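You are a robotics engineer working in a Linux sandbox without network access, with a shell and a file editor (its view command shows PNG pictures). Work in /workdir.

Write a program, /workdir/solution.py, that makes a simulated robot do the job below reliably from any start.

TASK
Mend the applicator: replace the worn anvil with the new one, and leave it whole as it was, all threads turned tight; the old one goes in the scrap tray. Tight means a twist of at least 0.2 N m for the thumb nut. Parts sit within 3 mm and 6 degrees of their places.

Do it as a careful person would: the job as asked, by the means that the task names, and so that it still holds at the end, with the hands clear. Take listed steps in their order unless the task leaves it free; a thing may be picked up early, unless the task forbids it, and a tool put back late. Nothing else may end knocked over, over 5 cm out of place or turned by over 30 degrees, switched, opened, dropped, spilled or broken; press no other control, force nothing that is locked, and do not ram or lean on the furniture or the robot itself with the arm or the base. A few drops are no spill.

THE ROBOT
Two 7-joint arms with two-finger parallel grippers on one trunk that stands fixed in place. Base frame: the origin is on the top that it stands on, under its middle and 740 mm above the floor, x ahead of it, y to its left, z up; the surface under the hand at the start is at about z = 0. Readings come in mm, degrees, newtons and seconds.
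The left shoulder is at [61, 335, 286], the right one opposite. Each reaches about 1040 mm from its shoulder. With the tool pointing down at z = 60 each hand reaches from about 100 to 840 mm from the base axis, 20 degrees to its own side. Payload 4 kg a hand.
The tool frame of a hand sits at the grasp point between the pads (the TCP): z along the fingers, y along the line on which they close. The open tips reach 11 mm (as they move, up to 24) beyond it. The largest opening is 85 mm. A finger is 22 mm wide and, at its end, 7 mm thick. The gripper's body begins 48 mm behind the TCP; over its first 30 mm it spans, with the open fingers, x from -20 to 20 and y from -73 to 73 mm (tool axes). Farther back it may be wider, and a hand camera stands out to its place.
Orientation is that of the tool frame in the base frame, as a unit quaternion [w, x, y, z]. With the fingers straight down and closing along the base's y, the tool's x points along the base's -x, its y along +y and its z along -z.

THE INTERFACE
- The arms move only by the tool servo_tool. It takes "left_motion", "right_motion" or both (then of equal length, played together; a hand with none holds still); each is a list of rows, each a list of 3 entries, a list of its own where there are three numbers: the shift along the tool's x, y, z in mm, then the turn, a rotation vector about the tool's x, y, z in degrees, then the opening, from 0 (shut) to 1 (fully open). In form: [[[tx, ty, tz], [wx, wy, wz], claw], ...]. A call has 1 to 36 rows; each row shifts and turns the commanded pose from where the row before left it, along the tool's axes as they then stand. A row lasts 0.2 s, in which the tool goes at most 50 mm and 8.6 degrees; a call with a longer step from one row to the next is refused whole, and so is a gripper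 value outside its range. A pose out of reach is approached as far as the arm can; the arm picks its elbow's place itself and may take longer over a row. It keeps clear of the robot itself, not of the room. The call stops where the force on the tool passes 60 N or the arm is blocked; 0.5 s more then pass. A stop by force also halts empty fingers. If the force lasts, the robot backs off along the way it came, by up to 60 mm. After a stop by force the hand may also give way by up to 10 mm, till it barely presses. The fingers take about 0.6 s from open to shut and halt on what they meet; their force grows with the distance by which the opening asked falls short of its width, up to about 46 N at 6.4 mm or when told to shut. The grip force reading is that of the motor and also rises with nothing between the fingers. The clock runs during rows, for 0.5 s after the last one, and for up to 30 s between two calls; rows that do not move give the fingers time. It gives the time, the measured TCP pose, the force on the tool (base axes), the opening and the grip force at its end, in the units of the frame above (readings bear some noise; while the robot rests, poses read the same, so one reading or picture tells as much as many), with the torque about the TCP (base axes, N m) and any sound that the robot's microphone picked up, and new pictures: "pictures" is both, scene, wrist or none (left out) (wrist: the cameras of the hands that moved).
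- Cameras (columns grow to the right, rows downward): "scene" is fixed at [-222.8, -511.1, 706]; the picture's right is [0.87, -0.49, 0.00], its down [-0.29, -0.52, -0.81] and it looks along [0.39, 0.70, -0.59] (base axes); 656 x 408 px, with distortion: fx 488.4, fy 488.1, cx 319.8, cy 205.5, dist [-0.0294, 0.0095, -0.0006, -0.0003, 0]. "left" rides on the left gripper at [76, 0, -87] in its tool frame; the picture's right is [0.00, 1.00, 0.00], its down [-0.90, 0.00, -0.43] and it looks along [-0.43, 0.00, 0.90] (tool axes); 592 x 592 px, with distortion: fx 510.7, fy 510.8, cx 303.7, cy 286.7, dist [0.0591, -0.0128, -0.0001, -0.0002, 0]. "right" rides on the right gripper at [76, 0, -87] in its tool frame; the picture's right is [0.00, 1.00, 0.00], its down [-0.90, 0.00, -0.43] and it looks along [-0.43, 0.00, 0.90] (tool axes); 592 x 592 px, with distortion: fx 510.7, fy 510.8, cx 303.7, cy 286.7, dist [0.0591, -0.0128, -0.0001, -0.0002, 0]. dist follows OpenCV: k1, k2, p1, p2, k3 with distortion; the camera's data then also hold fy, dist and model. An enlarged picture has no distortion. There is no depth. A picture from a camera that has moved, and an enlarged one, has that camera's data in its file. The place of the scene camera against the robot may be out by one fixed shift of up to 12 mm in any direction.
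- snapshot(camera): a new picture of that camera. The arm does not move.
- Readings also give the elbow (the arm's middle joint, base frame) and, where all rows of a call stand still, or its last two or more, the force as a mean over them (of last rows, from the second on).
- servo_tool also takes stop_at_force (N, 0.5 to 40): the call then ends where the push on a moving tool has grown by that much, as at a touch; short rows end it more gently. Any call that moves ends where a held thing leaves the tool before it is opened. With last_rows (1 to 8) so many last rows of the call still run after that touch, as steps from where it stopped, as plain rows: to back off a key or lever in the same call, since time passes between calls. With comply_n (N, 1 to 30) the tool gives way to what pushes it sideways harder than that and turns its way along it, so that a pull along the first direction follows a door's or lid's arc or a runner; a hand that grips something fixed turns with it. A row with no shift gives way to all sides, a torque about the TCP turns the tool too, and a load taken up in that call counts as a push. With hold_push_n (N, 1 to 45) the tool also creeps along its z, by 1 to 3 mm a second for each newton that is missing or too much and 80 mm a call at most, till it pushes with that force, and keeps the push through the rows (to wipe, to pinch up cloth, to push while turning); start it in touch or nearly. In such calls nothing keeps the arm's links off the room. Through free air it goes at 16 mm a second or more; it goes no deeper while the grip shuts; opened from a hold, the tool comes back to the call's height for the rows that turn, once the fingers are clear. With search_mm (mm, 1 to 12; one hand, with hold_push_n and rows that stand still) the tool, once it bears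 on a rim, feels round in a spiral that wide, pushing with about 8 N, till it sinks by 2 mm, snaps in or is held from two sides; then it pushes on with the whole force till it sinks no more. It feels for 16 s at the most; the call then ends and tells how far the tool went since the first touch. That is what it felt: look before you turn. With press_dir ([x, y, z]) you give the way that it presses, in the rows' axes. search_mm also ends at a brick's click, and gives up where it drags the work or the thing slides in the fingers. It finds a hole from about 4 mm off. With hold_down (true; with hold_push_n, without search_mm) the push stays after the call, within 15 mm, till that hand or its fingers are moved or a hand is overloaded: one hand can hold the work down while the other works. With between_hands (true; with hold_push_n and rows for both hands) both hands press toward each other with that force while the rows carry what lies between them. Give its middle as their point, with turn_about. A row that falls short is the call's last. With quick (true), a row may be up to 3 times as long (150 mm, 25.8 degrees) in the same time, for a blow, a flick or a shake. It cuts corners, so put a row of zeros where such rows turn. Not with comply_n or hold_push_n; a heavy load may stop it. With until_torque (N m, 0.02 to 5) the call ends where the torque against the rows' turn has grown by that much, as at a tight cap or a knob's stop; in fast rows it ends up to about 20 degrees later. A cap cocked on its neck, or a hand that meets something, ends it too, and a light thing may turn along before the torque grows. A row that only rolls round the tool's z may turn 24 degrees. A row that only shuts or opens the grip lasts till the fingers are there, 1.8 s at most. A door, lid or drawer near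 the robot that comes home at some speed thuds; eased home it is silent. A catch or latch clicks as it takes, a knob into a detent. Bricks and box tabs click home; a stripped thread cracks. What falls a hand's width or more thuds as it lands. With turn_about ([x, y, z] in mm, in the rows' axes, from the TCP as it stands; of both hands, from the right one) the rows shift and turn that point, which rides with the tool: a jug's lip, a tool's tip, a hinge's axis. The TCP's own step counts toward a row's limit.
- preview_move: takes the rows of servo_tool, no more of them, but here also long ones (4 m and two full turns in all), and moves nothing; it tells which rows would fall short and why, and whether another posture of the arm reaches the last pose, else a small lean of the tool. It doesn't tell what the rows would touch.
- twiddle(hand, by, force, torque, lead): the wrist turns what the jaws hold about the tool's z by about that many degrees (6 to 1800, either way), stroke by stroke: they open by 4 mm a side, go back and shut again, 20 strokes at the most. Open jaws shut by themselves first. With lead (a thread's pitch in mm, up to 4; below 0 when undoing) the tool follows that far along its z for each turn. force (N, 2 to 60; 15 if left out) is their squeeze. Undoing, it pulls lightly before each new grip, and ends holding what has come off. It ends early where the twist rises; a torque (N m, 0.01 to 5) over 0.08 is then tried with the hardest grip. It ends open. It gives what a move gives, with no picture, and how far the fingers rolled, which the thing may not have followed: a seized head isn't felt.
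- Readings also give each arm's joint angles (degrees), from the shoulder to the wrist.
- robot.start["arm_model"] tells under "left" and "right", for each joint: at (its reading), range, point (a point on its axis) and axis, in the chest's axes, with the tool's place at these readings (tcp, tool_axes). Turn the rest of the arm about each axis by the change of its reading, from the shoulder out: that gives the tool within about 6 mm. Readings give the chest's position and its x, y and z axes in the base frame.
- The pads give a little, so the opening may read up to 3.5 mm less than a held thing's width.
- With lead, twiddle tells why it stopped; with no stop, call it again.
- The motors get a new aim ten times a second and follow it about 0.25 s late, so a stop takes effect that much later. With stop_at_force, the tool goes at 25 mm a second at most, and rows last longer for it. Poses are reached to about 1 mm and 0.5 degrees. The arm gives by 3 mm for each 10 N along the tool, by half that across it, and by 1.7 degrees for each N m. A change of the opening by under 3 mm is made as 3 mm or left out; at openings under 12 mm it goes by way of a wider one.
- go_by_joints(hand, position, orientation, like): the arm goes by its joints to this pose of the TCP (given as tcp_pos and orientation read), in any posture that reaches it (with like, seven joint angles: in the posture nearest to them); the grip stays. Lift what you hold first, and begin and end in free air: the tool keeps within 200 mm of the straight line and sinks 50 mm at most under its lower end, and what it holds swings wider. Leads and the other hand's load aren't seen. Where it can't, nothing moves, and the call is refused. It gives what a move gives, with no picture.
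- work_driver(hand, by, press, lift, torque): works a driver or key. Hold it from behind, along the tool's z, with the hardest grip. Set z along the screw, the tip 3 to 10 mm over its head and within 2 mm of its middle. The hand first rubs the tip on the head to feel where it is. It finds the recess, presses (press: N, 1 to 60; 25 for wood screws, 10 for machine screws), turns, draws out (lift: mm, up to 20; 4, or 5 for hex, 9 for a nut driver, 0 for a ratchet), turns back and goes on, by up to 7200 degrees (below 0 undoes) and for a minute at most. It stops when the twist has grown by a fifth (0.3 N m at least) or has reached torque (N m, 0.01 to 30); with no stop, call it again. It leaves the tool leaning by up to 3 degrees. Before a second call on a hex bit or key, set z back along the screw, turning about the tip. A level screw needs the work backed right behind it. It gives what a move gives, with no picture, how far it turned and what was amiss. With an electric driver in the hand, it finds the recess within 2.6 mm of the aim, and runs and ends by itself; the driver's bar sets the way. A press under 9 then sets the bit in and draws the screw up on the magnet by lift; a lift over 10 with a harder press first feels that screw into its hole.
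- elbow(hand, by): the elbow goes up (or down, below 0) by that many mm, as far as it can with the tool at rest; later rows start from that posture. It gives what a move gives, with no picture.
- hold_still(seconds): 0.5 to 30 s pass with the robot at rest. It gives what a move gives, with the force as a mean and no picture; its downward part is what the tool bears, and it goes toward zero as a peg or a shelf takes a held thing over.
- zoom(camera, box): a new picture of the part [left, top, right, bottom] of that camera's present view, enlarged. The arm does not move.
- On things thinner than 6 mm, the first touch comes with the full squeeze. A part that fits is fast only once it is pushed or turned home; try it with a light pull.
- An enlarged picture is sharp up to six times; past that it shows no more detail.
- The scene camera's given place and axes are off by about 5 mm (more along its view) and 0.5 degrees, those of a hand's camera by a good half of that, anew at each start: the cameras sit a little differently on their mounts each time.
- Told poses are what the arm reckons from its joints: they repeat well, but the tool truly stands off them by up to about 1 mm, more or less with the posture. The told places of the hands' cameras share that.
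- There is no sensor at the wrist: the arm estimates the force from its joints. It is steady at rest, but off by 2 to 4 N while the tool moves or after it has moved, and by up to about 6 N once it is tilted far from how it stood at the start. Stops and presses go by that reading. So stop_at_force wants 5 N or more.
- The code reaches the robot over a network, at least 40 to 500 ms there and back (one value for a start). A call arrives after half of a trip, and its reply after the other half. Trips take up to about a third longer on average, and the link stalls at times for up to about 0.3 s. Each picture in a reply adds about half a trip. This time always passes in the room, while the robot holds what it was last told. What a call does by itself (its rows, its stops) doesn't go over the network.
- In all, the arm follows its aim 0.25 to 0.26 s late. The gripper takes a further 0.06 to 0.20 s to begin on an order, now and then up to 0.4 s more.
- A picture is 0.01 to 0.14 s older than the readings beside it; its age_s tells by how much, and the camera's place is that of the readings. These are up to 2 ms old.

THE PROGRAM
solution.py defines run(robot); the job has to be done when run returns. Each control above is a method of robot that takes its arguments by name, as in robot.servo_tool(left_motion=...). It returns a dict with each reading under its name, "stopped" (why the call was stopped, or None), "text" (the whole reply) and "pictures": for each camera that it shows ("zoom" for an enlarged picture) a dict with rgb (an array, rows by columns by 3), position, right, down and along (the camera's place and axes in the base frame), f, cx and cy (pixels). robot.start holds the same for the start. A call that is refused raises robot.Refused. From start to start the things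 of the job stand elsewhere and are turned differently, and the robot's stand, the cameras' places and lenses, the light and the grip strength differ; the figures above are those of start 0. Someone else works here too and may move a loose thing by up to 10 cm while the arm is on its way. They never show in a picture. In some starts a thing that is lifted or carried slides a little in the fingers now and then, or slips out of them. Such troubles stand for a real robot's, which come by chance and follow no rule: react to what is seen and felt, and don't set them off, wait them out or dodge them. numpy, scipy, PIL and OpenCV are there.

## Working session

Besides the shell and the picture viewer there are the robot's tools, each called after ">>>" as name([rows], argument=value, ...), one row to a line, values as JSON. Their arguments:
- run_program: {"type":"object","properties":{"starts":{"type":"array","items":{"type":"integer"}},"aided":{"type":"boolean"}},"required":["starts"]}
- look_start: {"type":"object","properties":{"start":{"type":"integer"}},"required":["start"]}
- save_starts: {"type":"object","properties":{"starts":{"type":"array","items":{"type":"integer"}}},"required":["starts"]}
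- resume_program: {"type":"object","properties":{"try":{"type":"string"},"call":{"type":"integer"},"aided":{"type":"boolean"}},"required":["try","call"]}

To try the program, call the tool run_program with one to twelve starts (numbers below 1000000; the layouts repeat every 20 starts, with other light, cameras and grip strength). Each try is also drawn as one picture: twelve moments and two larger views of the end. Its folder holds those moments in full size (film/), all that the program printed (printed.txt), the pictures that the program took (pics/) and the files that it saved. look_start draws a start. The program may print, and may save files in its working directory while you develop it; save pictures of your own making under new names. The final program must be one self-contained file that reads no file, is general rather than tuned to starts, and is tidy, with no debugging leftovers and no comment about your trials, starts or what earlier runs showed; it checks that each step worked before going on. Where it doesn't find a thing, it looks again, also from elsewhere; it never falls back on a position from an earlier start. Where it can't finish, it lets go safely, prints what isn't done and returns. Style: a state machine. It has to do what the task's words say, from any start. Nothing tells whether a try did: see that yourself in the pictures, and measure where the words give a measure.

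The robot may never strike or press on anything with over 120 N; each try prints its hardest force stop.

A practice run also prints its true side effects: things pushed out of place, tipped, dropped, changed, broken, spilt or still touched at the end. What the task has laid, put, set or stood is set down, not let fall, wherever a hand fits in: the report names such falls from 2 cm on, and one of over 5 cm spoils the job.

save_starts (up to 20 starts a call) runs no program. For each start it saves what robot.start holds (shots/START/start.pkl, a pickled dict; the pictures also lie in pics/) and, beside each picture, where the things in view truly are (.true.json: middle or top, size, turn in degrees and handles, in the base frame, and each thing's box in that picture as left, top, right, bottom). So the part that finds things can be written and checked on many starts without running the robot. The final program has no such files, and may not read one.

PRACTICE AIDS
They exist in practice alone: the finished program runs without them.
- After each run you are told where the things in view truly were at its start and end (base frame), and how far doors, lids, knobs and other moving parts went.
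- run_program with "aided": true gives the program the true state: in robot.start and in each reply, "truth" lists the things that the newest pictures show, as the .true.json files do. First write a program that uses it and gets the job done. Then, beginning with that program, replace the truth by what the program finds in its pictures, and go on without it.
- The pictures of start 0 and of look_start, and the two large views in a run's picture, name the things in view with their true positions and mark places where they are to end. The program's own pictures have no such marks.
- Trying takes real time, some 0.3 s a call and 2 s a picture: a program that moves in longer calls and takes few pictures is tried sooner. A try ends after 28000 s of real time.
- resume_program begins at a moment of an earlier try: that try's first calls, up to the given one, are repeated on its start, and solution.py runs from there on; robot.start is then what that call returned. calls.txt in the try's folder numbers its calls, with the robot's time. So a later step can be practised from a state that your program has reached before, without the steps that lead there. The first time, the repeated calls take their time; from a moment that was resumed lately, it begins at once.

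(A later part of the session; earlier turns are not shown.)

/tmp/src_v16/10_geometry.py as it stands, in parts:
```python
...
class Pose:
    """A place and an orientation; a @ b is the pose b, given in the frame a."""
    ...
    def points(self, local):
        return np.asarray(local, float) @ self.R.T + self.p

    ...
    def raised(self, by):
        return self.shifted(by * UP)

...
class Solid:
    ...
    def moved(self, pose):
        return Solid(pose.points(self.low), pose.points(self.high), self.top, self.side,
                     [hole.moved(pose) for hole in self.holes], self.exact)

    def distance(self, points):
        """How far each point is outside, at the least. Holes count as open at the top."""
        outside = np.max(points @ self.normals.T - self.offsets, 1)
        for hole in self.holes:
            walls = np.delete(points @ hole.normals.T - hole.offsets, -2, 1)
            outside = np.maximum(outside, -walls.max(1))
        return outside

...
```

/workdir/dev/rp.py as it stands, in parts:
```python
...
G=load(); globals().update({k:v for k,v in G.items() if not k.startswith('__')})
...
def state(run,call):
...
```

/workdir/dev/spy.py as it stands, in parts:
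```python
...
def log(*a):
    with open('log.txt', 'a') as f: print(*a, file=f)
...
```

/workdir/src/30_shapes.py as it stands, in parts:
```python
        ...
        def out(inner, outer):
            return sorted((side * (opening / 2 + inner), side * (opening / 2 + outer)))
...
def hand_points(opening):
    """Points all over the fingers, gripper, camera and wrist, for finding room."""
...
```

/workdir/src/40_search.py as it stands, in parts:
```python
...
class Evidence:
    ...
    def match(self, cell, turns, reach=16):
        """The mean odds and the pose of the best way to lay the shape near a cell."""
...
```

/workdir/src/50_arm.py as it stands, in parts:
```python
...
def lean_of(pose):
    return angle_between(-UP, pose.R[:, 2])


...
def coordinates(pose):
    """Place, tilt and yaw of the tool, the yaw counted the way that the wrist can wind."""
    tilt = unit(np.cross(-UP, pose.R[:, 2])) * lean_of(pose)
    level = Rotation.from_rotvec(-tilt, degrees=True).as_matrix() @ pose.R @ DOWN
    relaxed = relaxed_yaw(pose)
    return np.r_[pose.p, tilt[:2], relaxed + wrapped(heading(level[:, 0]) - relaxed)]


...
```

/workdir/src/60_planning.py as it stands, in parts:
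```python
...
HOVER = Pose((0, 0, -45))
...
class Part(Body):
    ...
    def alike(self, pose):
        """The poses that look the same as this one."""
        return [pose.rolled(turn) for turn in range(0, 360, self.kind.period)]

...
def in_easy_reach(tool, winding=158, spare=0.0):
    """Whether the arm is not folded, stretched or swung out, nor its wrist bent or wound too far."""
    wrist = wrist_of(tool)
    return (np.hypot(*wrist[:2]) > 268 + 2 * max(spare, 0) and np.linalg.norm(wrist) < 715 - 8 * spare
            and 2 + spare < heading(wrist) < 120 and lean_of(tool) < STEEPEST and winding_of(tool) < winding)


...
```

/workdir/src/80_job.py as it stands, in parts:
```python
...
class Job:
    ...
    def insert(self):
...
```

View /workdir/pics/m.png

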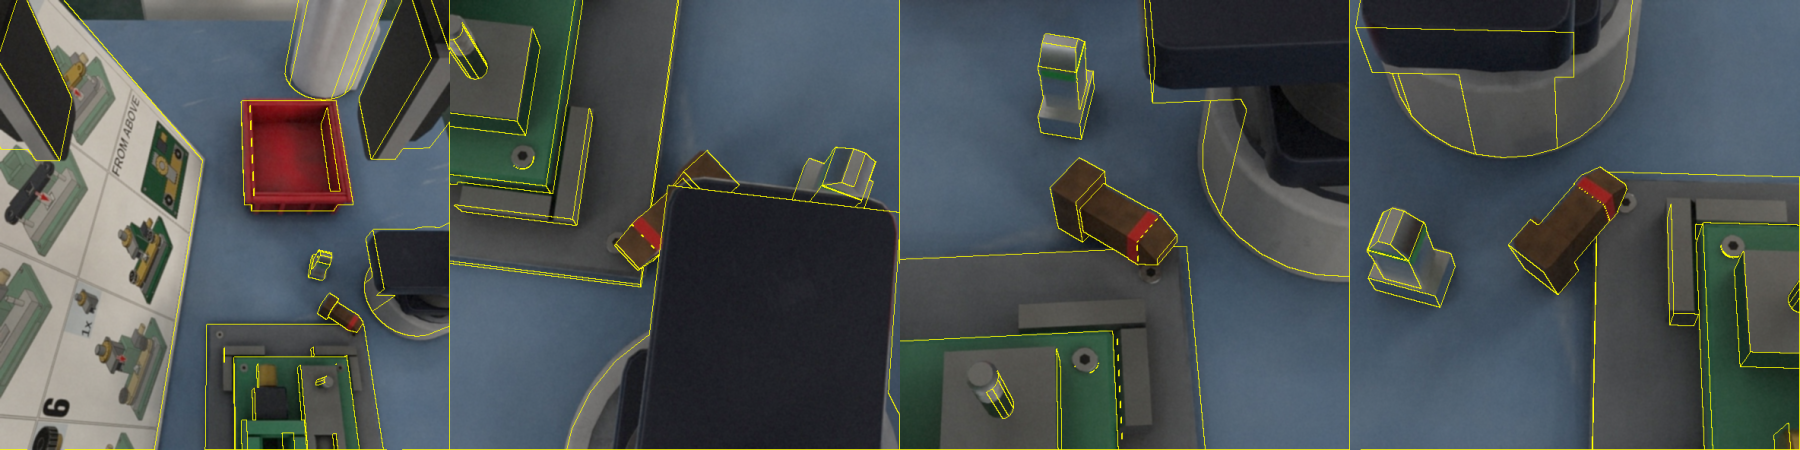

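```bash
cd /workdir/dev && export OMP_NUM_THREADS=1; cat ../src/10_geometry.py | sed -n 1,194p; cat > /tmp/g1.py <<'EOF'
import sys; sys.path.insert(0,'/workdir/dev')
from rp import *
run='020_start43'; c=state(run,269); part=c.parts['worn anvil']; kind=part.kind
names={id(v):k for k,v in G.items() if isinstance(v,Shape)}
bodies=c.bodies(part)
for pose in part.alike(part.pose):
    for g in kind.pinches:
        t=pose@g
        if lean_of(t)>62: continue
        path=[t@Pose(HOVER.p*s) for s in (0,.33,.67,1)]; path+= [path[-1].raised(r) for r in (25,50)]
        pts=np.vstack([p.points(hand_points(kind.opening)) for p in path])
        d={names.get(id(b.shape),'trunk'):round(min(s.moved(b.pose).distance(pts).min() for s in b.shape.solids),1) for b in bodies}
        print(np.round(coordinates(t)), in_easy_reach(t), round(pts[:,2].min(),1), {k:v for k,v in d.items() if v<4}, round(lean_of(g)))
EOF
python /tmp/g1.py
```

```text
# ---------------------------------------------------------------- geometry

UP = np.array([0.0, 0.0, 1.0])


def rotation(axis, degrees):
    axis = np.eye(3)["xyz".index(axis)] if isinstance(axis, str) else unit(axis)
    return Rotation.from_rotvec(np.radians(degrees) * axis).as_matrix()


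def unit(v):
    v = np.asarray(v, float)
    return v / np.maximum(np.linalg.norm(v, axis=-1, keepdims=True), 1e-9)


def angle_between(a, b):
    return float(np.degrees(np.arccos(np.clip(unit(a) @ unit(b), -1, 1))))


def heading(v):
    return float(np.degrees(np.arctan2(v[1], v[0])))


def wrapped(degrees, period=360.0):
    return (degrees + period / 2) % period - period / 2


class Pose:
    """A place and an orientation; a @ b is the pose b, given in the frame a."""

    def __init__(self, p=(0, 0, 0), R=np.eye(3)):
        self.p, self.R = np.array(p, float), np.array(R, float)

    def __matmul__(self, other):
        return Pose(self.p + self.R @ other.p, self.R @ other.R)

    def inverse(self):
        return Pose(-self.R.T @ self.p, self.R.T)

    def points(self, local):
        return np.asarray(local, float) @ self.R.T + self.p

    def shifted(self, by):
        return Pose(self.p + by, self.R)

    def raised(self, by):
        return self.shifted(by * UP)

    def spun(self, degrees):
        """Turned about the vertical through its own origin."""
        return Pose(self.p, rotation("z", degrees) @ self.R)

    def rolled(self, degrees):
        """Turned about its own z."""
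        return Pose(self.p, self.R @ rotation("z", degrees))

    def turn_to(self, other):
        """The rotation vector, in degrees and own axes, that leads to the other orientation."""
        return Rotation.from_matrix(self.R.T @ other.R).as_rotvec(degrees=True)

    def gap_to(self, other):
        return np.linalg.norm(other.p - self.p), np.linalg.norm(self.turn_to(other))


class Solid:
    """A convex body between two anticlockwise outlines, less its holes.

    `top` is the colour of its level faces and `side` that of the others. The edges of a body
    that is not `exact` are not measured: it only hides things and takes up room.
    """

    def __init__(self, low, high, top, side=None, holes=(), exact=True):
        self.low, self.high = np.array(low, float), np.array(high, float)
        self.top, self.side, self.holes, self.exact = top, side or top, holes, exact
        self.round = len(self.low) > 12
        sides = unit(np.cross(np.roll(self.low, -1, 0) - self.low, self.high - self.low))
        cap = unit(np.cross(self.high[1] - self.high[0], self.high[2] - self.high[1]))
        base = unit(np.cross(self.low[2] - self.low[1], self.low[1] - self.low[0]))
        self.normals = np.vstack([sides, cap, base])
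        self.offsets = np.sum(self.normals * np.vstack([self.low, self.high[0], self.low[0]]), 1)
        self.corners = np.vstack([self.low, self.high])
        self.middle = self.corners.mean(0)
        self.radius = np.linalg.norm(self.corners - self.middle, axis=1).max()

    def moved(self, pose):
        return Solid(pose.points(self.low), pose.points(self.high), self.top, self.side,
                     [hole.moved(pose) for hole in self.holes], self.exact)

    def distance(self, points):
        """How far each point is outside, at the least. Holes count as open at the top."""
        outside = np.max(points @ self.normals.T - self.offsets, 1)
        for hole in self.holes:
            walls = np.delete(points @ hole.normals.T - hole.offsets, -2, 1)
            outside = np.maximum(outside, -walls.max(1))
        return outside

    def span(self, origin, rays):
        """Where unit rays enter and leave the full body, and through which faces."""
        slope = rays @ self.normals.T
        slope[np.abs(slope) < 1e-9] = 1e-9
        reach = (self.offsets - self.normals @ origin) / slope
        enter, leave = np.where(slope < 0, reach, -np.inf), np.where(slope > 0, reach, np.inf)
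        return enter.max(1), leave.min(1), enter.argmax(1), leave.argmin(1)

    def hit(self, origin, rays):
        """The distance along each ray to the surface (inf for a miss) and the normal there."""
        near, far, face, _ = self.span(origin, rays)
        normal = self.normals[face]
        for hole in self.holes:
            enter, leave, _, wall = hole.span(origin, rays)
            inside = (enter <= near + 1e-3) & (near < leave)
            near = np.where(inside, leave, near)
            normal[inside] = -hole.normals[wall[inside]]
        return np.where((near < far - 1e-3) & (near > 0), near, np.inf), normal

    def edges(self, spacing):
        """Rows of point, tangent and the normals of the two faces, along every edge."""
        rows, count = [], len(self.low)
        for k in range(count):
            after = (k + 1) % count
            creases = [(self.low[k], self.low[after], 0), (self.high[k], self.high[after], 0),
                       (self.low[k], self.high[k], self.round)]
            for a, b, smooth in creases:
                n = max(1, round(np.linalg.norm(b - a) / spacing))
                points = a + np.outer((np.arange(n) + 0.5) / n, b - a)
                rest = np.r_[unit(b - a), smooth * self.normals[k - 1], smooth * self.normals[k]]
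                rows.append(np.hstack([points, np.tile(rest, (n, 1))]))
        return np.vstack(rows + [hole.edges(spacing) for hole in self.holes])

    def outline(self, spacing):
        """Points along the outer edges, corners included."""
        step = 2 if self.round else 1
        bare = Solid(self.low[::step], self.high[::step], self.top)
        return np.vstack([bare.corners, bare.edges(spacing)[:, :3]])


def rectangle(x, y, z):
    return [(x[0], y[0], z), (x[1], y[0], z), (x[1], y[1], z), (x[0], y[1], z)]


def about(half, middle=0.0):
    return middle - half, middle + half


def box(x, y, z, top="any", **more):
    return Solid(rectangle(x, y, z[0]), rectangle(x, y, z[1]), top, **more)


def disc(radius, z, top="any", at=(0, 0), taper=0.0, **more):
    angles = np.linspace(0, 2 * np.pi, 28, endpoint=False)
    ring = np.c_[np.cos(angles), np.sin(angles)] * 1.003
    return Solid(*(np.c_[ring * r + at, np.full(len(ring), level)]
                   for r, level in zip((radius, radius - taper), z)), top, **more)


class Shape:
    """The solids of one rigid thing, in its own frame; the hand keeps `berth` mm from it."""

    def __init__(self, *solids, spacing=1.5, berth=6):
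        self.solids, self.berth = solids, berth
        self.outline = np.vstack([s.outline(10) for s in solids])
        self.colours = {COLOUR[name] for s in solids for name in (s.top, s.side)}
        self.edges = np.vstack([s.edges(spacing) for s in solids if s.exact] + [np.zeros((0, 12))])
        self.corners = np.vstack([s.corners for s in solids])
        self.middle = (self.corners.min(0) + self.corners.max(0)) / 2
        self.radius = np.linalg.norm(self.corners - self.middle, axis=1).max()


class Body:
    """A shape at a pose in the base frame."""

    def __init__(self, shape, pose):
        self.shape, self.pose = shape, pose

    @property
    def middle(self):
        return self.pose.points(self.shape.middle)


def trace(bodies, origin, rays):
    """For unit rays from one point: the distance, body, colour and normal of what each meets."""
    distance, which = np.full(len(rays), np.inf), np.full(len(rays), -1)
    colour, normal = np.full(len(rays), -1), np.zeros((len(rays), 3))
    for index, body in enumerate(bodies):
        start, local = body.pose.inverse().points(origin), rays @ body.pose.R
        for solid in body.shape.solids:
            toward = solid.middle - start
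            near = np.flatnonzero(toward @ toward - (local @ toward) ** 2 < solid.radius ** 2)
            reach, facing = solid.hit(start, local[near])
            closer = reach < distance[near]
            near, facing = near[closer], facing[closer] @ body.pose.R.T
            distance[near], which[near], normal[near] = reach[closer], index, facing
            colour[near] = np.where(facing[:, 2] > 0.75, COLOUR[solid.top], COLOUR[solid.side])
    return distance, which, colour, normal
[  82.   25.   32.   20.   14. -219.] True 3.7 {'trunk': np.float64(-8.7), 'NEST': np.float64(-0.8)} 105
[  79.   28.   33.   10.    3. -219.] True 6.0 {'trunk': np.float64(-9.3), 'NEST': np.float64(1.1)} 90
[  75.   31.   33.    1.   -9. -220.] True 6.4 {'trunk': np.float64(-15.4), 'NEST': np.float64(0.8)} 75
[  72.   34.   32.   -9.  -20. -221.] True 4.0 {'trunk': np.float64(-21.0), 'NEST': np.float64(-0.5)} 60
[  69.   36.   30.  -19.  -31. -222.] True 2.2 {'trunk': np.float64(-24.5), 'NEST': np.float64(-2.3)} 45
[  66.   39.   27.  -30.  -42. -223.] True 1.1 {'trunk': np.float64(-24.9), 'NEST': np.float64(-3.4)} 30
[  83.   23.   36.   20.   14. -219.] True 7.3 {'trunk': np.float64(-7.8), 'NEST': np.float64(2.8)} 105
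[  79.   27.   37.   10.    3. -219.] True 9.9 {'trunk': np.float64(-9.1)} 90
[  74.   30.   37.    1.   -9. -220.] True 10.3 {'trunk': np.float64(-14.2), 'NEST': np.float64(1.7)} 75
[  70.   34.   36.   -9.  -20. -221.] True 7.7 {'trunk': np.float64(-20.4), 'NEST': np.float64(0.3)} 60
[  67.   38.   33.  -19.  -31. -222.] True 5.4 {'trunk': np.float64(-23.4), 'NEST': np.float64(0.2)} 45
[  64.   41.   29.  -30.  -42. -223.] True 3.6 {'trunk': np.float64(-23.4), 'FRAME': np.float64(3.7), 'NEST': np.float64(-1.9)} 30
[  84.   22.   39.   20.   14. -219.] False 10.9 {'trunk': np.float64(-8.2)} 105
[  79.   26.   41.   10.    3. -219.] True 13.8 {'trunk': np.float64(-8.8)} 90
[  74.   30.   41.    1.   -9. -220.] True 14.3 {'trunk': np.float64(-11.8)} 75
[  69.   35.   40.   -9.  -20. -221.] True 11.4 {'trunk': np.float64(-17.2), 'NEST': np.float64(2.7)} 60
[  65.   39.   36.  -19.  -31. -222.] True 8.6 {'trunk': np.float64(-23.9), 'NEST': np.float64(-0.2)} 45
[  61.   42.   32.  -30.  -42. -223.] True 6.1 {'trunk': np.float64(-23.7), 'NEST': np.float64(-1.3)} 30
[ 66.  39.  27. -30. -42. -43.] True -11.5 {'trunk': np.float64(-24.9), 'NEST': np.float64(-3.4)} 30
[ 69.  36.  30. -19. -31. -42.] True 2.2 {'trunk': np.float64(-24.5), 'NEST': np.float64(-2.3)} 45
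[ 72.  34.  32.  -9. -20. -41.] True 4.0 {'trunk': np.float64(-21.0), 'NEST': np.float64(-0.5)} 60
[ 75.  31.  33.   1.  -9. -40.] True 6.4 {'trunk': np.float64(-15.4), 'NEST': np.float64(0.8)} 75
[ 79.  28.  33.  10.   3. -39.] True 6.0 {'trunk': np.float64(-9.3), 'NEST': np.float64(1.1)} 90
[ 82.  25.  32.  20.  14. -39.] True 3.7 {'trunk': np.float64(-10.6), 'NEST': np.float64(-0.8)} 105
[ 64.  41.  29. -30. -42. -43.] True -9.0 {'trunk': np.float64(-23.4), 'FRAME': np.float64(3.7), 'NEST': np.float64(-1.9)} 30
[ 67.  38.  33. -19. -31. -42.] True 5.4 {'trunk': np.float64(-23.4), 'NEST': np.float64(0.2)} 45
[ 70.  34.  36.  -9. -20. -41.] True 7.7 {'trunk': np.float64(-20.4), 'NEST': np.float64(0.3)} 60
[ 74.  30.  37.   1.  -9. -40.] True 10.3 {'trunk': np.float64(-14.2), 'NEST': np.float64(1.7)} 75
[ 79.  27.  37.  10.   3. -39.] True 9.9 {'trunk': np.float64(-9.1)} 90
[ 83.  23.  36.  20.  14. -39.] True 7.3 {'trunk': np.float64(-8.8), 'NEST': np.float64(2.8)} 105
[ 61.  42.  32. -30. -42. -43.] True -6.6 {'trunk': np.float64(-23.7), 'NEST': np.float64(-1.3)} 30
[ 65.  39.  36. -19. -31. -42.] True 8.6 {'trunk': np.float64(-23.9), 'NEST': np.float64(-0.2)} 45
[ 69.  35.  40.  -9. -20. -41.] True 11.4 {'trunk': np.float64(-17.2), 'NEST': np.float64(2.7)} 60
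[ 74.  30.  41.   1.  -9. -40.] True 14.3 {'trunk': np.float64(-11.8)} 75
[ 79.  26.  41.  10.   3. -39.] True 13.8 {'trunk': np.float64(-8.8)} 90
[ 84.  22.  39.  20.  14. -39.] False 10.9 {'trunk': np.float64(-8.6)} 105
```

```bash
cd /workdir && cp -r src /tmp/src_v17 && cat src/40_search.py && cat dev/mk.py dev/lib.py dev/p1.py
```

```text
# ---------------------------------------------------------------- searching the bench

CELL = 3.0
GRID_CORNER, GRID_SIZE = np.array([-240.0, -540.0]), np.array([310, 390])


def cells_of(points):
    """The row and column of the map of the bench under each point."""
    index = np.clip(np.round((points[..., :2] - GRID_CORNER) / CELL), 0, GRID_SIZE - 1).astype(int)
    return index[..., 0], index[..., 1]


class Ground:
    """Where the bench top has been seen bare, and its outline."""

    def __init__(self, views):
        rows, columns = np.indices(GRID_SIZE)
        points = np.stack([rows * CELL + GRID_CORNER[0], columns * CELL + GRID_CORNER[1], 0 * rows], -1)
        bare = np.zeros(GRID_SIZE, np.uint8)
        for view in views:
            pixels = view.project(points)[0]
            bare |= view.shows(pixels) & (likeness(tint_of(view.colours(pixels)), COLOUR["bench"]) > 0.3)
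        bare = cv2.morphologyEx(bare, cv2.MORPH_OPEN, np.ones((5, 5)))
        self.bare = cv2.morphologyEx(bare, cv2.MORPH_CLOSE, np.ones((5, 5))) > 0
        self.bench = np.zeros(GRID_SIZE, np.uint8)
        if bare.any():
            cv2.fillConvexPoly(self.bench, cv2.convexHull(cv2.findNonZero(bare)), 1)
        self.bench = cv2.erode(self.bench, np.ones((7, 7)))


class Evidence:
    """A coarse copy of a view: how far each cell speaks for a colour and against what is known."""

    def __init__(self, view, shape, known, ground):
        self.view, self.shape = view, shape
        depth = view.project(view.on_level(view.size / 2, shape.middle[2]))[1]
        self.step = max(1.5, shape.radius / 20 * view.f / depth)
        count = (view.size / self.step).astype(int)
        grid = np.stack(np.meshgrid(*map(np.arange, count)), -1) * self.step
        tint, rays = tint_of(view.colours(grid)), view.rays(grid)
        distance, which, colour = (a.reshape(count[::-1]) for a in
                                   trace([*known, *view.near_bodies], view.pose.p, rays.reshape(-1, 3))[:3])
        self.height = np.where(which < 0, 0, view.pose.p[2] + np.minimum(distance, 1e4) * rays[..., 2])
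        counts = np.where(which < 0, ground.bench[cells_of(view.on_level(grid, 0))] > 0, self.height < 105)
        expected = likeness(tint, np.where(which < 0, COLOUR["bench"], colour))
        expected = cv2.dilate(expected * (which >= 0), np.ones((3, 3))).clip(expected)
        self.odds = {}
        for c in shape.colours:
            suits = 0.7 if c == COLOUR["any"] else likeness(tint, c)
            self.odds[c] = (counts * np.log((suits + 0.1) / (expected + 0.1))).astype(np.float32)

    def blobs(self, count=4):
        """The cells round which most of the shape's colours lie unexplained."""
        mass = np.max([odds for c, odds in self.odds.items() if c != COLOUR["any"]], 0).clip(0)
        mass = cv2.GaussianBlur(mass, (0, 0), 7)
        peaks = np.argwhere((mass >= cv2.dilate(mass, np.ones((15, 15)))) & (mass > 0.08))
        return sorted(peaks[:, ::-1], key=lambda cell: -mass[cell[1], cell[0]])[:count]

    def scores(self, pose, reach):
        """The odds for the shape at this pose, summed, for each shift of its image by up to so
        many cells; and the number of cells that it covers."""
        view, half = self.view, 24
        centre = view.project(pose.points(self.shape.middle))[0] / self.step
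        window = np.stack(np.meshgrid(*[np.arange(-half, half + 1)] * 2), -1)
        rays = view.rays((centre + window.reshape(-1, 2)) * self.step)
        colour = trace([Body(self.shape, pose)], view.pose.p, rays)[2].reshape(window.shape[:2])
        shift, size = np.c_[np.eye(2), half + reach - centre], (2 * (half + reach) + 1,) * 2
        return sum(cv2.matchTemplate(cv2.warpAffine(odds, shift, size), np.float32(colour == c), cv2.TM_CCORR)
                   for c, odds in self.odds.items()), max(1, np.sum(colour >= 0))

    def match(self, cell, turns, reach=16):
        """The mean odds and the pose of the best way to lay the shape near a cell."""
        found = []
        for turn in turns:
            level = self.height[cell[1], cell[0]] - np.min((self.shape.corners - self.shape.middle) @ turn[2])
            place = self.view.on_level(cell * self.step, level)
            pose = Pose(place - turn @ self.shape.middle, turn)
            scores, area = self.scores(pose, reach)
            _, top, _, shift = cv2.minMaxLoc(scores)
            moved = self.view.on_level((cell + shift - reach) * self.step, level) - place
            found.append((top, top / area, pose.shifted(moved)))
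        return max(found, key=lambda entry: entry[0])[1:]


def spins_of(tilts, period):
    """These orientations, turned all round the vertical, of a shape with such a period."""
    return [rotation("z", spin) @ tilt for tilt in tilts
            for spin in range(0, period if tilt[2, 2] ** 2 > 0.99 else 360, 12)]


def candidates(views, shape, rests, period, known, ground):
    """Likely poses of a shape that rests on something level, as (odds, pose, view), the best first."""
    found = []
    for view in views:
        evidence = Evidence(view, shape, known, ground)
        for cell, rest in itertools.product(evidence.blobs(), rests):
            found.append((*evidence.match(cell, spins_of([rest.R], period)), view))
    return sorted(found, key=lambda entry: -entry[0])


class Lattice:
    """Places round a point where the middle of a shape may be, judged by several views at once."""

    REACH = 45

    def __init__(self, views, shape, near, known, ground):
        self.shape, self.near, self.step = shape, near, shape.radius / 10
        across = np.arange(-self.REACH, self.REACH + 1, 2) * self.step / 2
        grid = np.meshgrid(near[0] + across, near[1] + across, np.arange(2, 125, self.step))
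        self.places = np.stack(grid, -1).reshape(-1, 3)
        sky = near * [1, 1, 0] + 1e5 * UP
        self.floor = np.maximum(0, 1e5 - trace([b for b in known if b is not TRUNK], sky,
                                               unit(self.places * [1, 1, 0] - sky))[0])
        self.evidence, self.shifts = [Evidence(view, shape, known, ground) for view in views], []
        for e in self.evidence:
            shift = np.round((e.view.project(self.places)[0] - e.view.project(near)[0]) / e.step)
            self.shifts.append(np.clip(shift + self.REACH, 0, 2 * self.REACH).astype(int))

    def likely_poses(self, turns, count, resting):
        """The best few unlike poses with these orientations; if `resting`, on what is under them."""
        found, best = [], []
        for turn in turns:
            pose = Pose(self.near - turn @ self.shape.middle, turn)
            total = sum(e.scores(pose, self.REACH)[0][shift[:, 1], shift[:, 0]]
                        for e, shift in zip(self.evidence, self.shifts))
            bottom = np.min((self.shape.corners - self.shape.middle) @ turn[2])
            gap = resting * (self.places[:, 2] + bottom - self.floor)
            k = np.argmax(np.where(np.abs(gap) < 0.6 * self.step, total, -np.inf))
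            found.append((total[k], pose.shifted(self.places[k] - self.near).raised(-gap[k])))
        for _, pose in sorted(found, key=lambda entry: -entry[0]):
            if len(best) < count and all(pose.gap_to(other)[1] > 25 for other in best):
                best.append(pose)
        return best


def find_leaflet(views):
    """The leaning leaflet, from the white margin of its board against the bench; or None."""
    across, up = np.linspace(-200, 200, 21), np.linspace(0.04, 0.8, 12)
    slope = np.array([140, 0, 265])
    sides = [[slope * t + (0, side * y, 0) for t in up for side in (-1, 1)] for y in (205, 222)]
    inside = np.vstack([[slope * 0.02 + (0, y, 0) for y in across], sides[0]])
    outside = np.vstack([[(-10, y, 0) for y in across], sides[1]])
    points, sign = np.vstack([inside, outside]), np.repeat([1, -1], [len(inside), len(outside)])
    maps = []
    for view in views:
        grid = np.stack(np.meshgrid(*(np.arange(0, n, 2) for n in view.size)), -1)
        tint = tint_of(view.colours(grid))
        hidden = trace([TRUNK, *view.near_bodies], view.pose.p, view.rays(grid.reshape(-1, 2)))[1] >= 0
        white = likeness(tint, COLOUR["white"]) - likeness(tint, COLOUR["bench"])
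        maps.append(np.where(hidden.reshape(white.shape), 0, white).astype(np.float32))

    def merit(guesses, blur):
        turned = Rotation.from_euler("z", guesses[:, 2:], degrees=True).as_matrix()
        placed = points @ turned.transpose(0, 2, 1) + (guesses * [1, 1, 0])[:, None]
        total = np.zeros(len(guesses))
        for view, white in zip(views, maps):
            pixels = view.project(placed)[0]
            value = cv2.remap(cv2.GaussianBlur(white, (0, 0), blur), np.float32(pixels / 2), None,
                              cv2.INTER_LINEAR)
            total += np.sum(value * sign * view.shows(pixels), 1)
        return total

    random = np.random.default_rng(0)
    guesses = random.uniform([150, -300, -60], [620, 600, 60], (30000, 3))
    for blur in (5, 3, 2, 1.5, 1):
        best = guesses[np.argsort(-merit(guesses, blur))[:150]]
        guesses = np.repeat(best, 30, 0) + random.normal(size=(4500, 3)) * [2, 6, 0.8] * blur
    if merit(best[:1], 1)[0] < 15:
        return None
    return Body(LEAFLET, Pose(best[0] * [1, 1, 0], rotation("z", best[0, 2])))
import sys; sys.path.insert(0,'/workdir/dev')
from lib import source
upto=sys.argv[1]; open('/workdir/solution.py','w').write(source(upto)+''.join('\n\n'+open(f'/workdir/dev/{n}.py').read() for n in sys.argv[2:]))
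import py_compile; py_compile.compile('/workdir/solution.py',cfile='/tmp/x.pyc',doraise=True)
import glob,pickle,numpy as np,cv2,sys
np.set_printoptions(suppress=True,precision=2,linewidth=200)
def source(upto='99'): return '\n\n'.join(open(f).read() for f in sorted(glob.glob('/workdir/src/*.py')) if f.split('/')[-1][:2]<=upto)
def load(upto='99'):
    G={}; exec(compile(source(upto),'sol','exec'),G); return G
def rd(n):
    f=n if n.endswith('.pkl') else glob.glob('/workdir/runs/'+n.split('/')[0]+('_start0/' if '_' not in n.split('/')[0] else '/')+n.split('/')[1]+'.pkl')[0]
    r=pickle.load(open(f,'rb')); pic=r['pictures'].get('zoom') or r['pictures'].get('right')
    if pic is not None and np.any(pic.get('dist',0)):
        K=np.array([[pic['f'],0,pic['cx']],[0,pic['f'],pic['cy']],[0,0,1]]); K2=K.copy(); K2[0,0]=K2[1,1]=pic['f']*1.02
        m=cv2.initUndistortRectifyMap(K,np.array(pic['dist'],float),None,K2,(592,592),cv2.CV_32FC1)
        pic={**pic,'rgb':cv2.remap(np.ascontiguousarray(pic['rgb']),*m,cv2.INTER_CUBIC,borderMode=cv2.BORDER_REPLICATE),'f':K2[0,0],'dist':0}
    return r,pic,r.get('last',r)
def tool(G,L):
    q=L['right_orientation']; return G['Pose'](L['right_tcp_pos'],G['Rotation'].from_quat([*q[1:],q[0]]).as_matrix())
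def overlay(view,edges,k=1,gain=1.5):
    im=np.clip(view.raw[...,::-1]*gain,0,255).astype(np.uint8); im=cv2.resize(im,None,fx=k,fy=k,interpolation=cv2.INTER_CUBIC)
    for e in edges:
        g=np.maximum(.9,.22*e.scale)[:,None]*1.5; m=np.max(e.strengths*np.exp(-.5*(e.offsets/g)**2),1) if e.count else []
        for p,s in zip(e.pixels,m):
            q=np.round(((p+.5)*k-.5)*16).astype(int); cv2.circle(im,tuple(map(int,q)),12,(0,255,255) if s>.4 else (255,0,255),-1,cv2.LINE_AA,4)
    return im[::-1,::-1].copy()
def montage(ims,cols,out='/workdir/pics/m.png',size=None,labels=None):
    if size: ims=[cv2.resize(i,(size,size),interpolation=cv2.INTER_AREA) for i in ims]
    if labels:
        for i,l in zip(ims,labels): cv2.putText(i,str(l),(3,14),0,.45,(255,255,255),1,cv2.LINE_AA)
    ims=list(ims)+[np.zeros_like(ims[0])]*(-len(ims)%cols)
    cv2.imwrite(out,np.vstack([np.hstack(ims[i:i+cols]) for i in range(0,len(ims),cols)]))
import functools
@functools.lru_cache(None)
def _mount(folder):
    from scipy.spatial.transform import Rotation as Ro
    ps,Rs=[],[]
    for f in sorted(glob.glob(folder+'/*.pkl'))[:30]:
        r,pic,L=rd(f)
        if pic is None or 'right_orientation' not in L: continue
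        q=L['right_orientation']; R=Ro.from_quat([*q[1:],q[0]]).as_matrix()
        ps.append(R.T@(pic['position']-np.array(L['right_tcp_pos']))); Rs.append(R.T@np.c_[pic['right'],pic['down'],pic['along']])
    return np.mean(ps,0),Ro.from_matrix(np.array(Rs)).mean().as_matrix()
def mount(G,name):
    s=name.split('/')[0]; return G['Pose'](*_mount('/workdir/runs/'+(s if '_' in s else '008_start0')))
import sys; sys.path.insert(0,'/workdir/dev')
import c1, time
from c1 import truth_scene, view_of, dirname
from lib import *
G=load(); globals().update({k:v for k,v in G.items() if not k.startswith('__')})
class FakeArm:
    def __init__(s): s.aim=downward((200,60,340),-90); s.opening=85
    def reaches(s,poses): return True
def scene(s):
    T=truth_scene(s); job=Job.__new__(Job); job.arm=FakeArm(); c=job.cell=Cell(job.arm); cam=c1.Camera()
    V=[view_of(f'{dirname(s)}/{n}',cam) for n in('sC','sA','sB') if glob.glob(f'/workdir/runs/{dirname(s)}/{n}.pkl')]; cam.balance(V); c.ground=c1.Ground(V)
    P=lambda b:Pose(b.pose.p,b.pose.R)
    c.frame=Body(FRAME,P(T[0])); c.tray=Body(TRAY,P(T[8])); c.nest=Body(NEST,P(T[0])); c.fixtures=[TRUNK,Body(LEAFLET,P(T[9])),c.frame,c.nest,c.tray]; job.moves=0; job.part=None
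    for n in KINDS:
        p=c.parts[n]=Part(n,Pose(),'seat'); p.pose=c.frame.pose@p.seat
    c.parts['new anvil'].pose=P(T[10]); c.parts['new anvil'].where='bench'; c.parts['new anvil'].home=False
    return job
def draw(job,label):
    c=job.cell; h=Room(c.bodies()).footprints()*40.; im=np.full((*h.shape,3),255,np.uint8); im[~c.ground.bare]=(200,200,255); im[h>0]=np.clip(220-h[h>0,None]*1.5,0,255)
    for n,p in c.parts.items():
        if p.where!='seat':
            r,k=cells_of(p.pose.points(p.shape.outline)); im[r,k]={'ram':(255,0,0),'guide':(0,160,255),'keeper':(0,0,0),'new anvil':(0,200,0),'worn anvil':(0,0,255)}.get(n,(200,0,200))
    im=im[50:230,80:330][::-1,::-1].copy(); im=cv2.resize(im,None,fx=1.5,fy=1.5,interpolation=cv2.INTER_NEAREST); cv2.putText(im,label,(3,14),0,.5,(0,0,200),1); return im
if __name__=='__main__':
  for s in map(int,sys.argv[1:]):
    job=scene(s); c=job.cell; out=[]; t0=time.time(); im=None
    try:
        job.arm.opening=30; job.part=c.parts['new anvil']; c.plan(job.part,'seat')
        for k in range(20):
            if job.choose()==job.finish: break
            want=job.destination; job.arm.opening=job.part.kind.opening; job.plan(); p=job.part; tool=p.pose@p.grasp; job.arm.aim=tool
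            c.held,c.hold,p.where=p,p.grasp.inverse(),'hand'; job.arm.aim=tool.raised(50); goal=c.place_for(p,p.grasp,job.destination,p.kind.rests[0],4) or c.place_for(p,p.grasp,job.destination,p.kind.rests[0],0)
            assert c.route(goal.raised(40)@p.grasp),'route'
            p.pose,p.where,c.held=goal,job.destination,None; p.home=p.where=='seat'; job.arm.aim=goal@p.grasp@HOVER
            if 'anvil' in p.name: a,b=coordinates(tool),coordinates(goal@p.grasp); out.append(f'{p.name[:3]}>{job.destination} lean{np.hypot(*a[3:5]):.0f} y{a[5]:.0f}>{b[5]:.0f}')
            if p.where=='tray': im=draw(job,str(s%20))
    except (Setback,AssertionError) as e: out.append('FAIL '+job.part.name+' '+str(e))
    cv2.imwrite(f'/tmp/plan{s%20:02d}.png',draw(job,str(s%20)) if im is None else im); print(s%20,'%.0fs'%(time.time()-t0),'; '.join(out),flush=True)
```

```bash
cd /workdir && cat > dev/slides.py <<'EOF'
import sys,glob,re
import numpy as np
for d in sorted(sum((glob.glob(f'/workdir/runs/{b}_*') for b in sys.argv[1:]),[])):
    L=open(d+'/log.txt').read().split('\n'); st=''; out=[]; prev=None
    for i,l in enumerate(L):
        if l.startswith('== '): st=l.split()[1]
        m=re.match(r'\s+fit (\w+) sup ([\d.]+) moved (\[.*?\]) (\[.*?\])',l)
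        if m and st in('lift','insert','set_down') and m[1]!='TRAY':
            cur=(m[1],float(m[2]),np.array(eval(m[3])),np.array(eval(m[4])),i)
            if prev and prev[4]==i-1 and prev[0]==cur[0]:
                use=cur if cur[1]>max(prev[1]+.05,.3) else prev
                if np.abs(use[2]).max()>1.8 or np.abs(use[3]).max()>2.5 or use[1]<.33: out.append(f'{st} {cur[0]} {prev[1]}/{cur[1]} {np.round(use[2],1).tolist()} {np.round(use[3],1).tolist()}')
            prev=cur
    print(d[-11:],' | '.join(out))
EOF
python dev/slides.py 016 020
```

```text
016_start42 set_down NUT 0.6/0.64 [1.3, 0.0, 2.3] [0.2, -0.2, -0.0]
016_start43 set_down RAM 0.53/0.65 [-0.1, 0.1, 6.0] [0.2, 1.1, -2.9]
016_start45 
016_start46 
016_start47 
016_start55 
016_start56 
016_start59 
020_start40 
020_start42 
020_start43 
020_start45 set_down RAM 0.34/0.56 [0.1, 0.0, 4.9] [0.2, 0.7, 4.5] | insert RAM 0.59/0.62 [1.2, -0.7, 1.8] [0.1, 0.3, -0.0]
020_start46 set_down NEW_ANVIL 0.48/0.54 [2.4, -0.0, -4.2] [-0.1, -1.8, 0.1] | insert KEEPER 0.33/0.67 [-0.2, -0.3, -5.1] [0.0, 6.9, -0.5]
020_start47 
020_start50 lift NUT 0.65/0.71 [0.6, -0.1, 0.9] [0.1, -3.7, 0.2]
020_start53 
020_start54 lift NEW_ANVIL 0.15/0.28 [0.1, 0.2, -0.0] [-0.1, -0.2, 0.1]
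020_start56 lift NUT 0.7/0.72 [-1.9, 0.1, 0.5] [0.0, 0.3, 0.0]
020_start57 lift NEW_ANVIL 0.49/0.6 [-4.1, 0.1, 4.5] [0.0, 1.4, -0.0]
020_start59 set_down RAM 0.57/0.64 [-0.6, 0.0, 3.6] [0.3, -0.1, -3.7]
```

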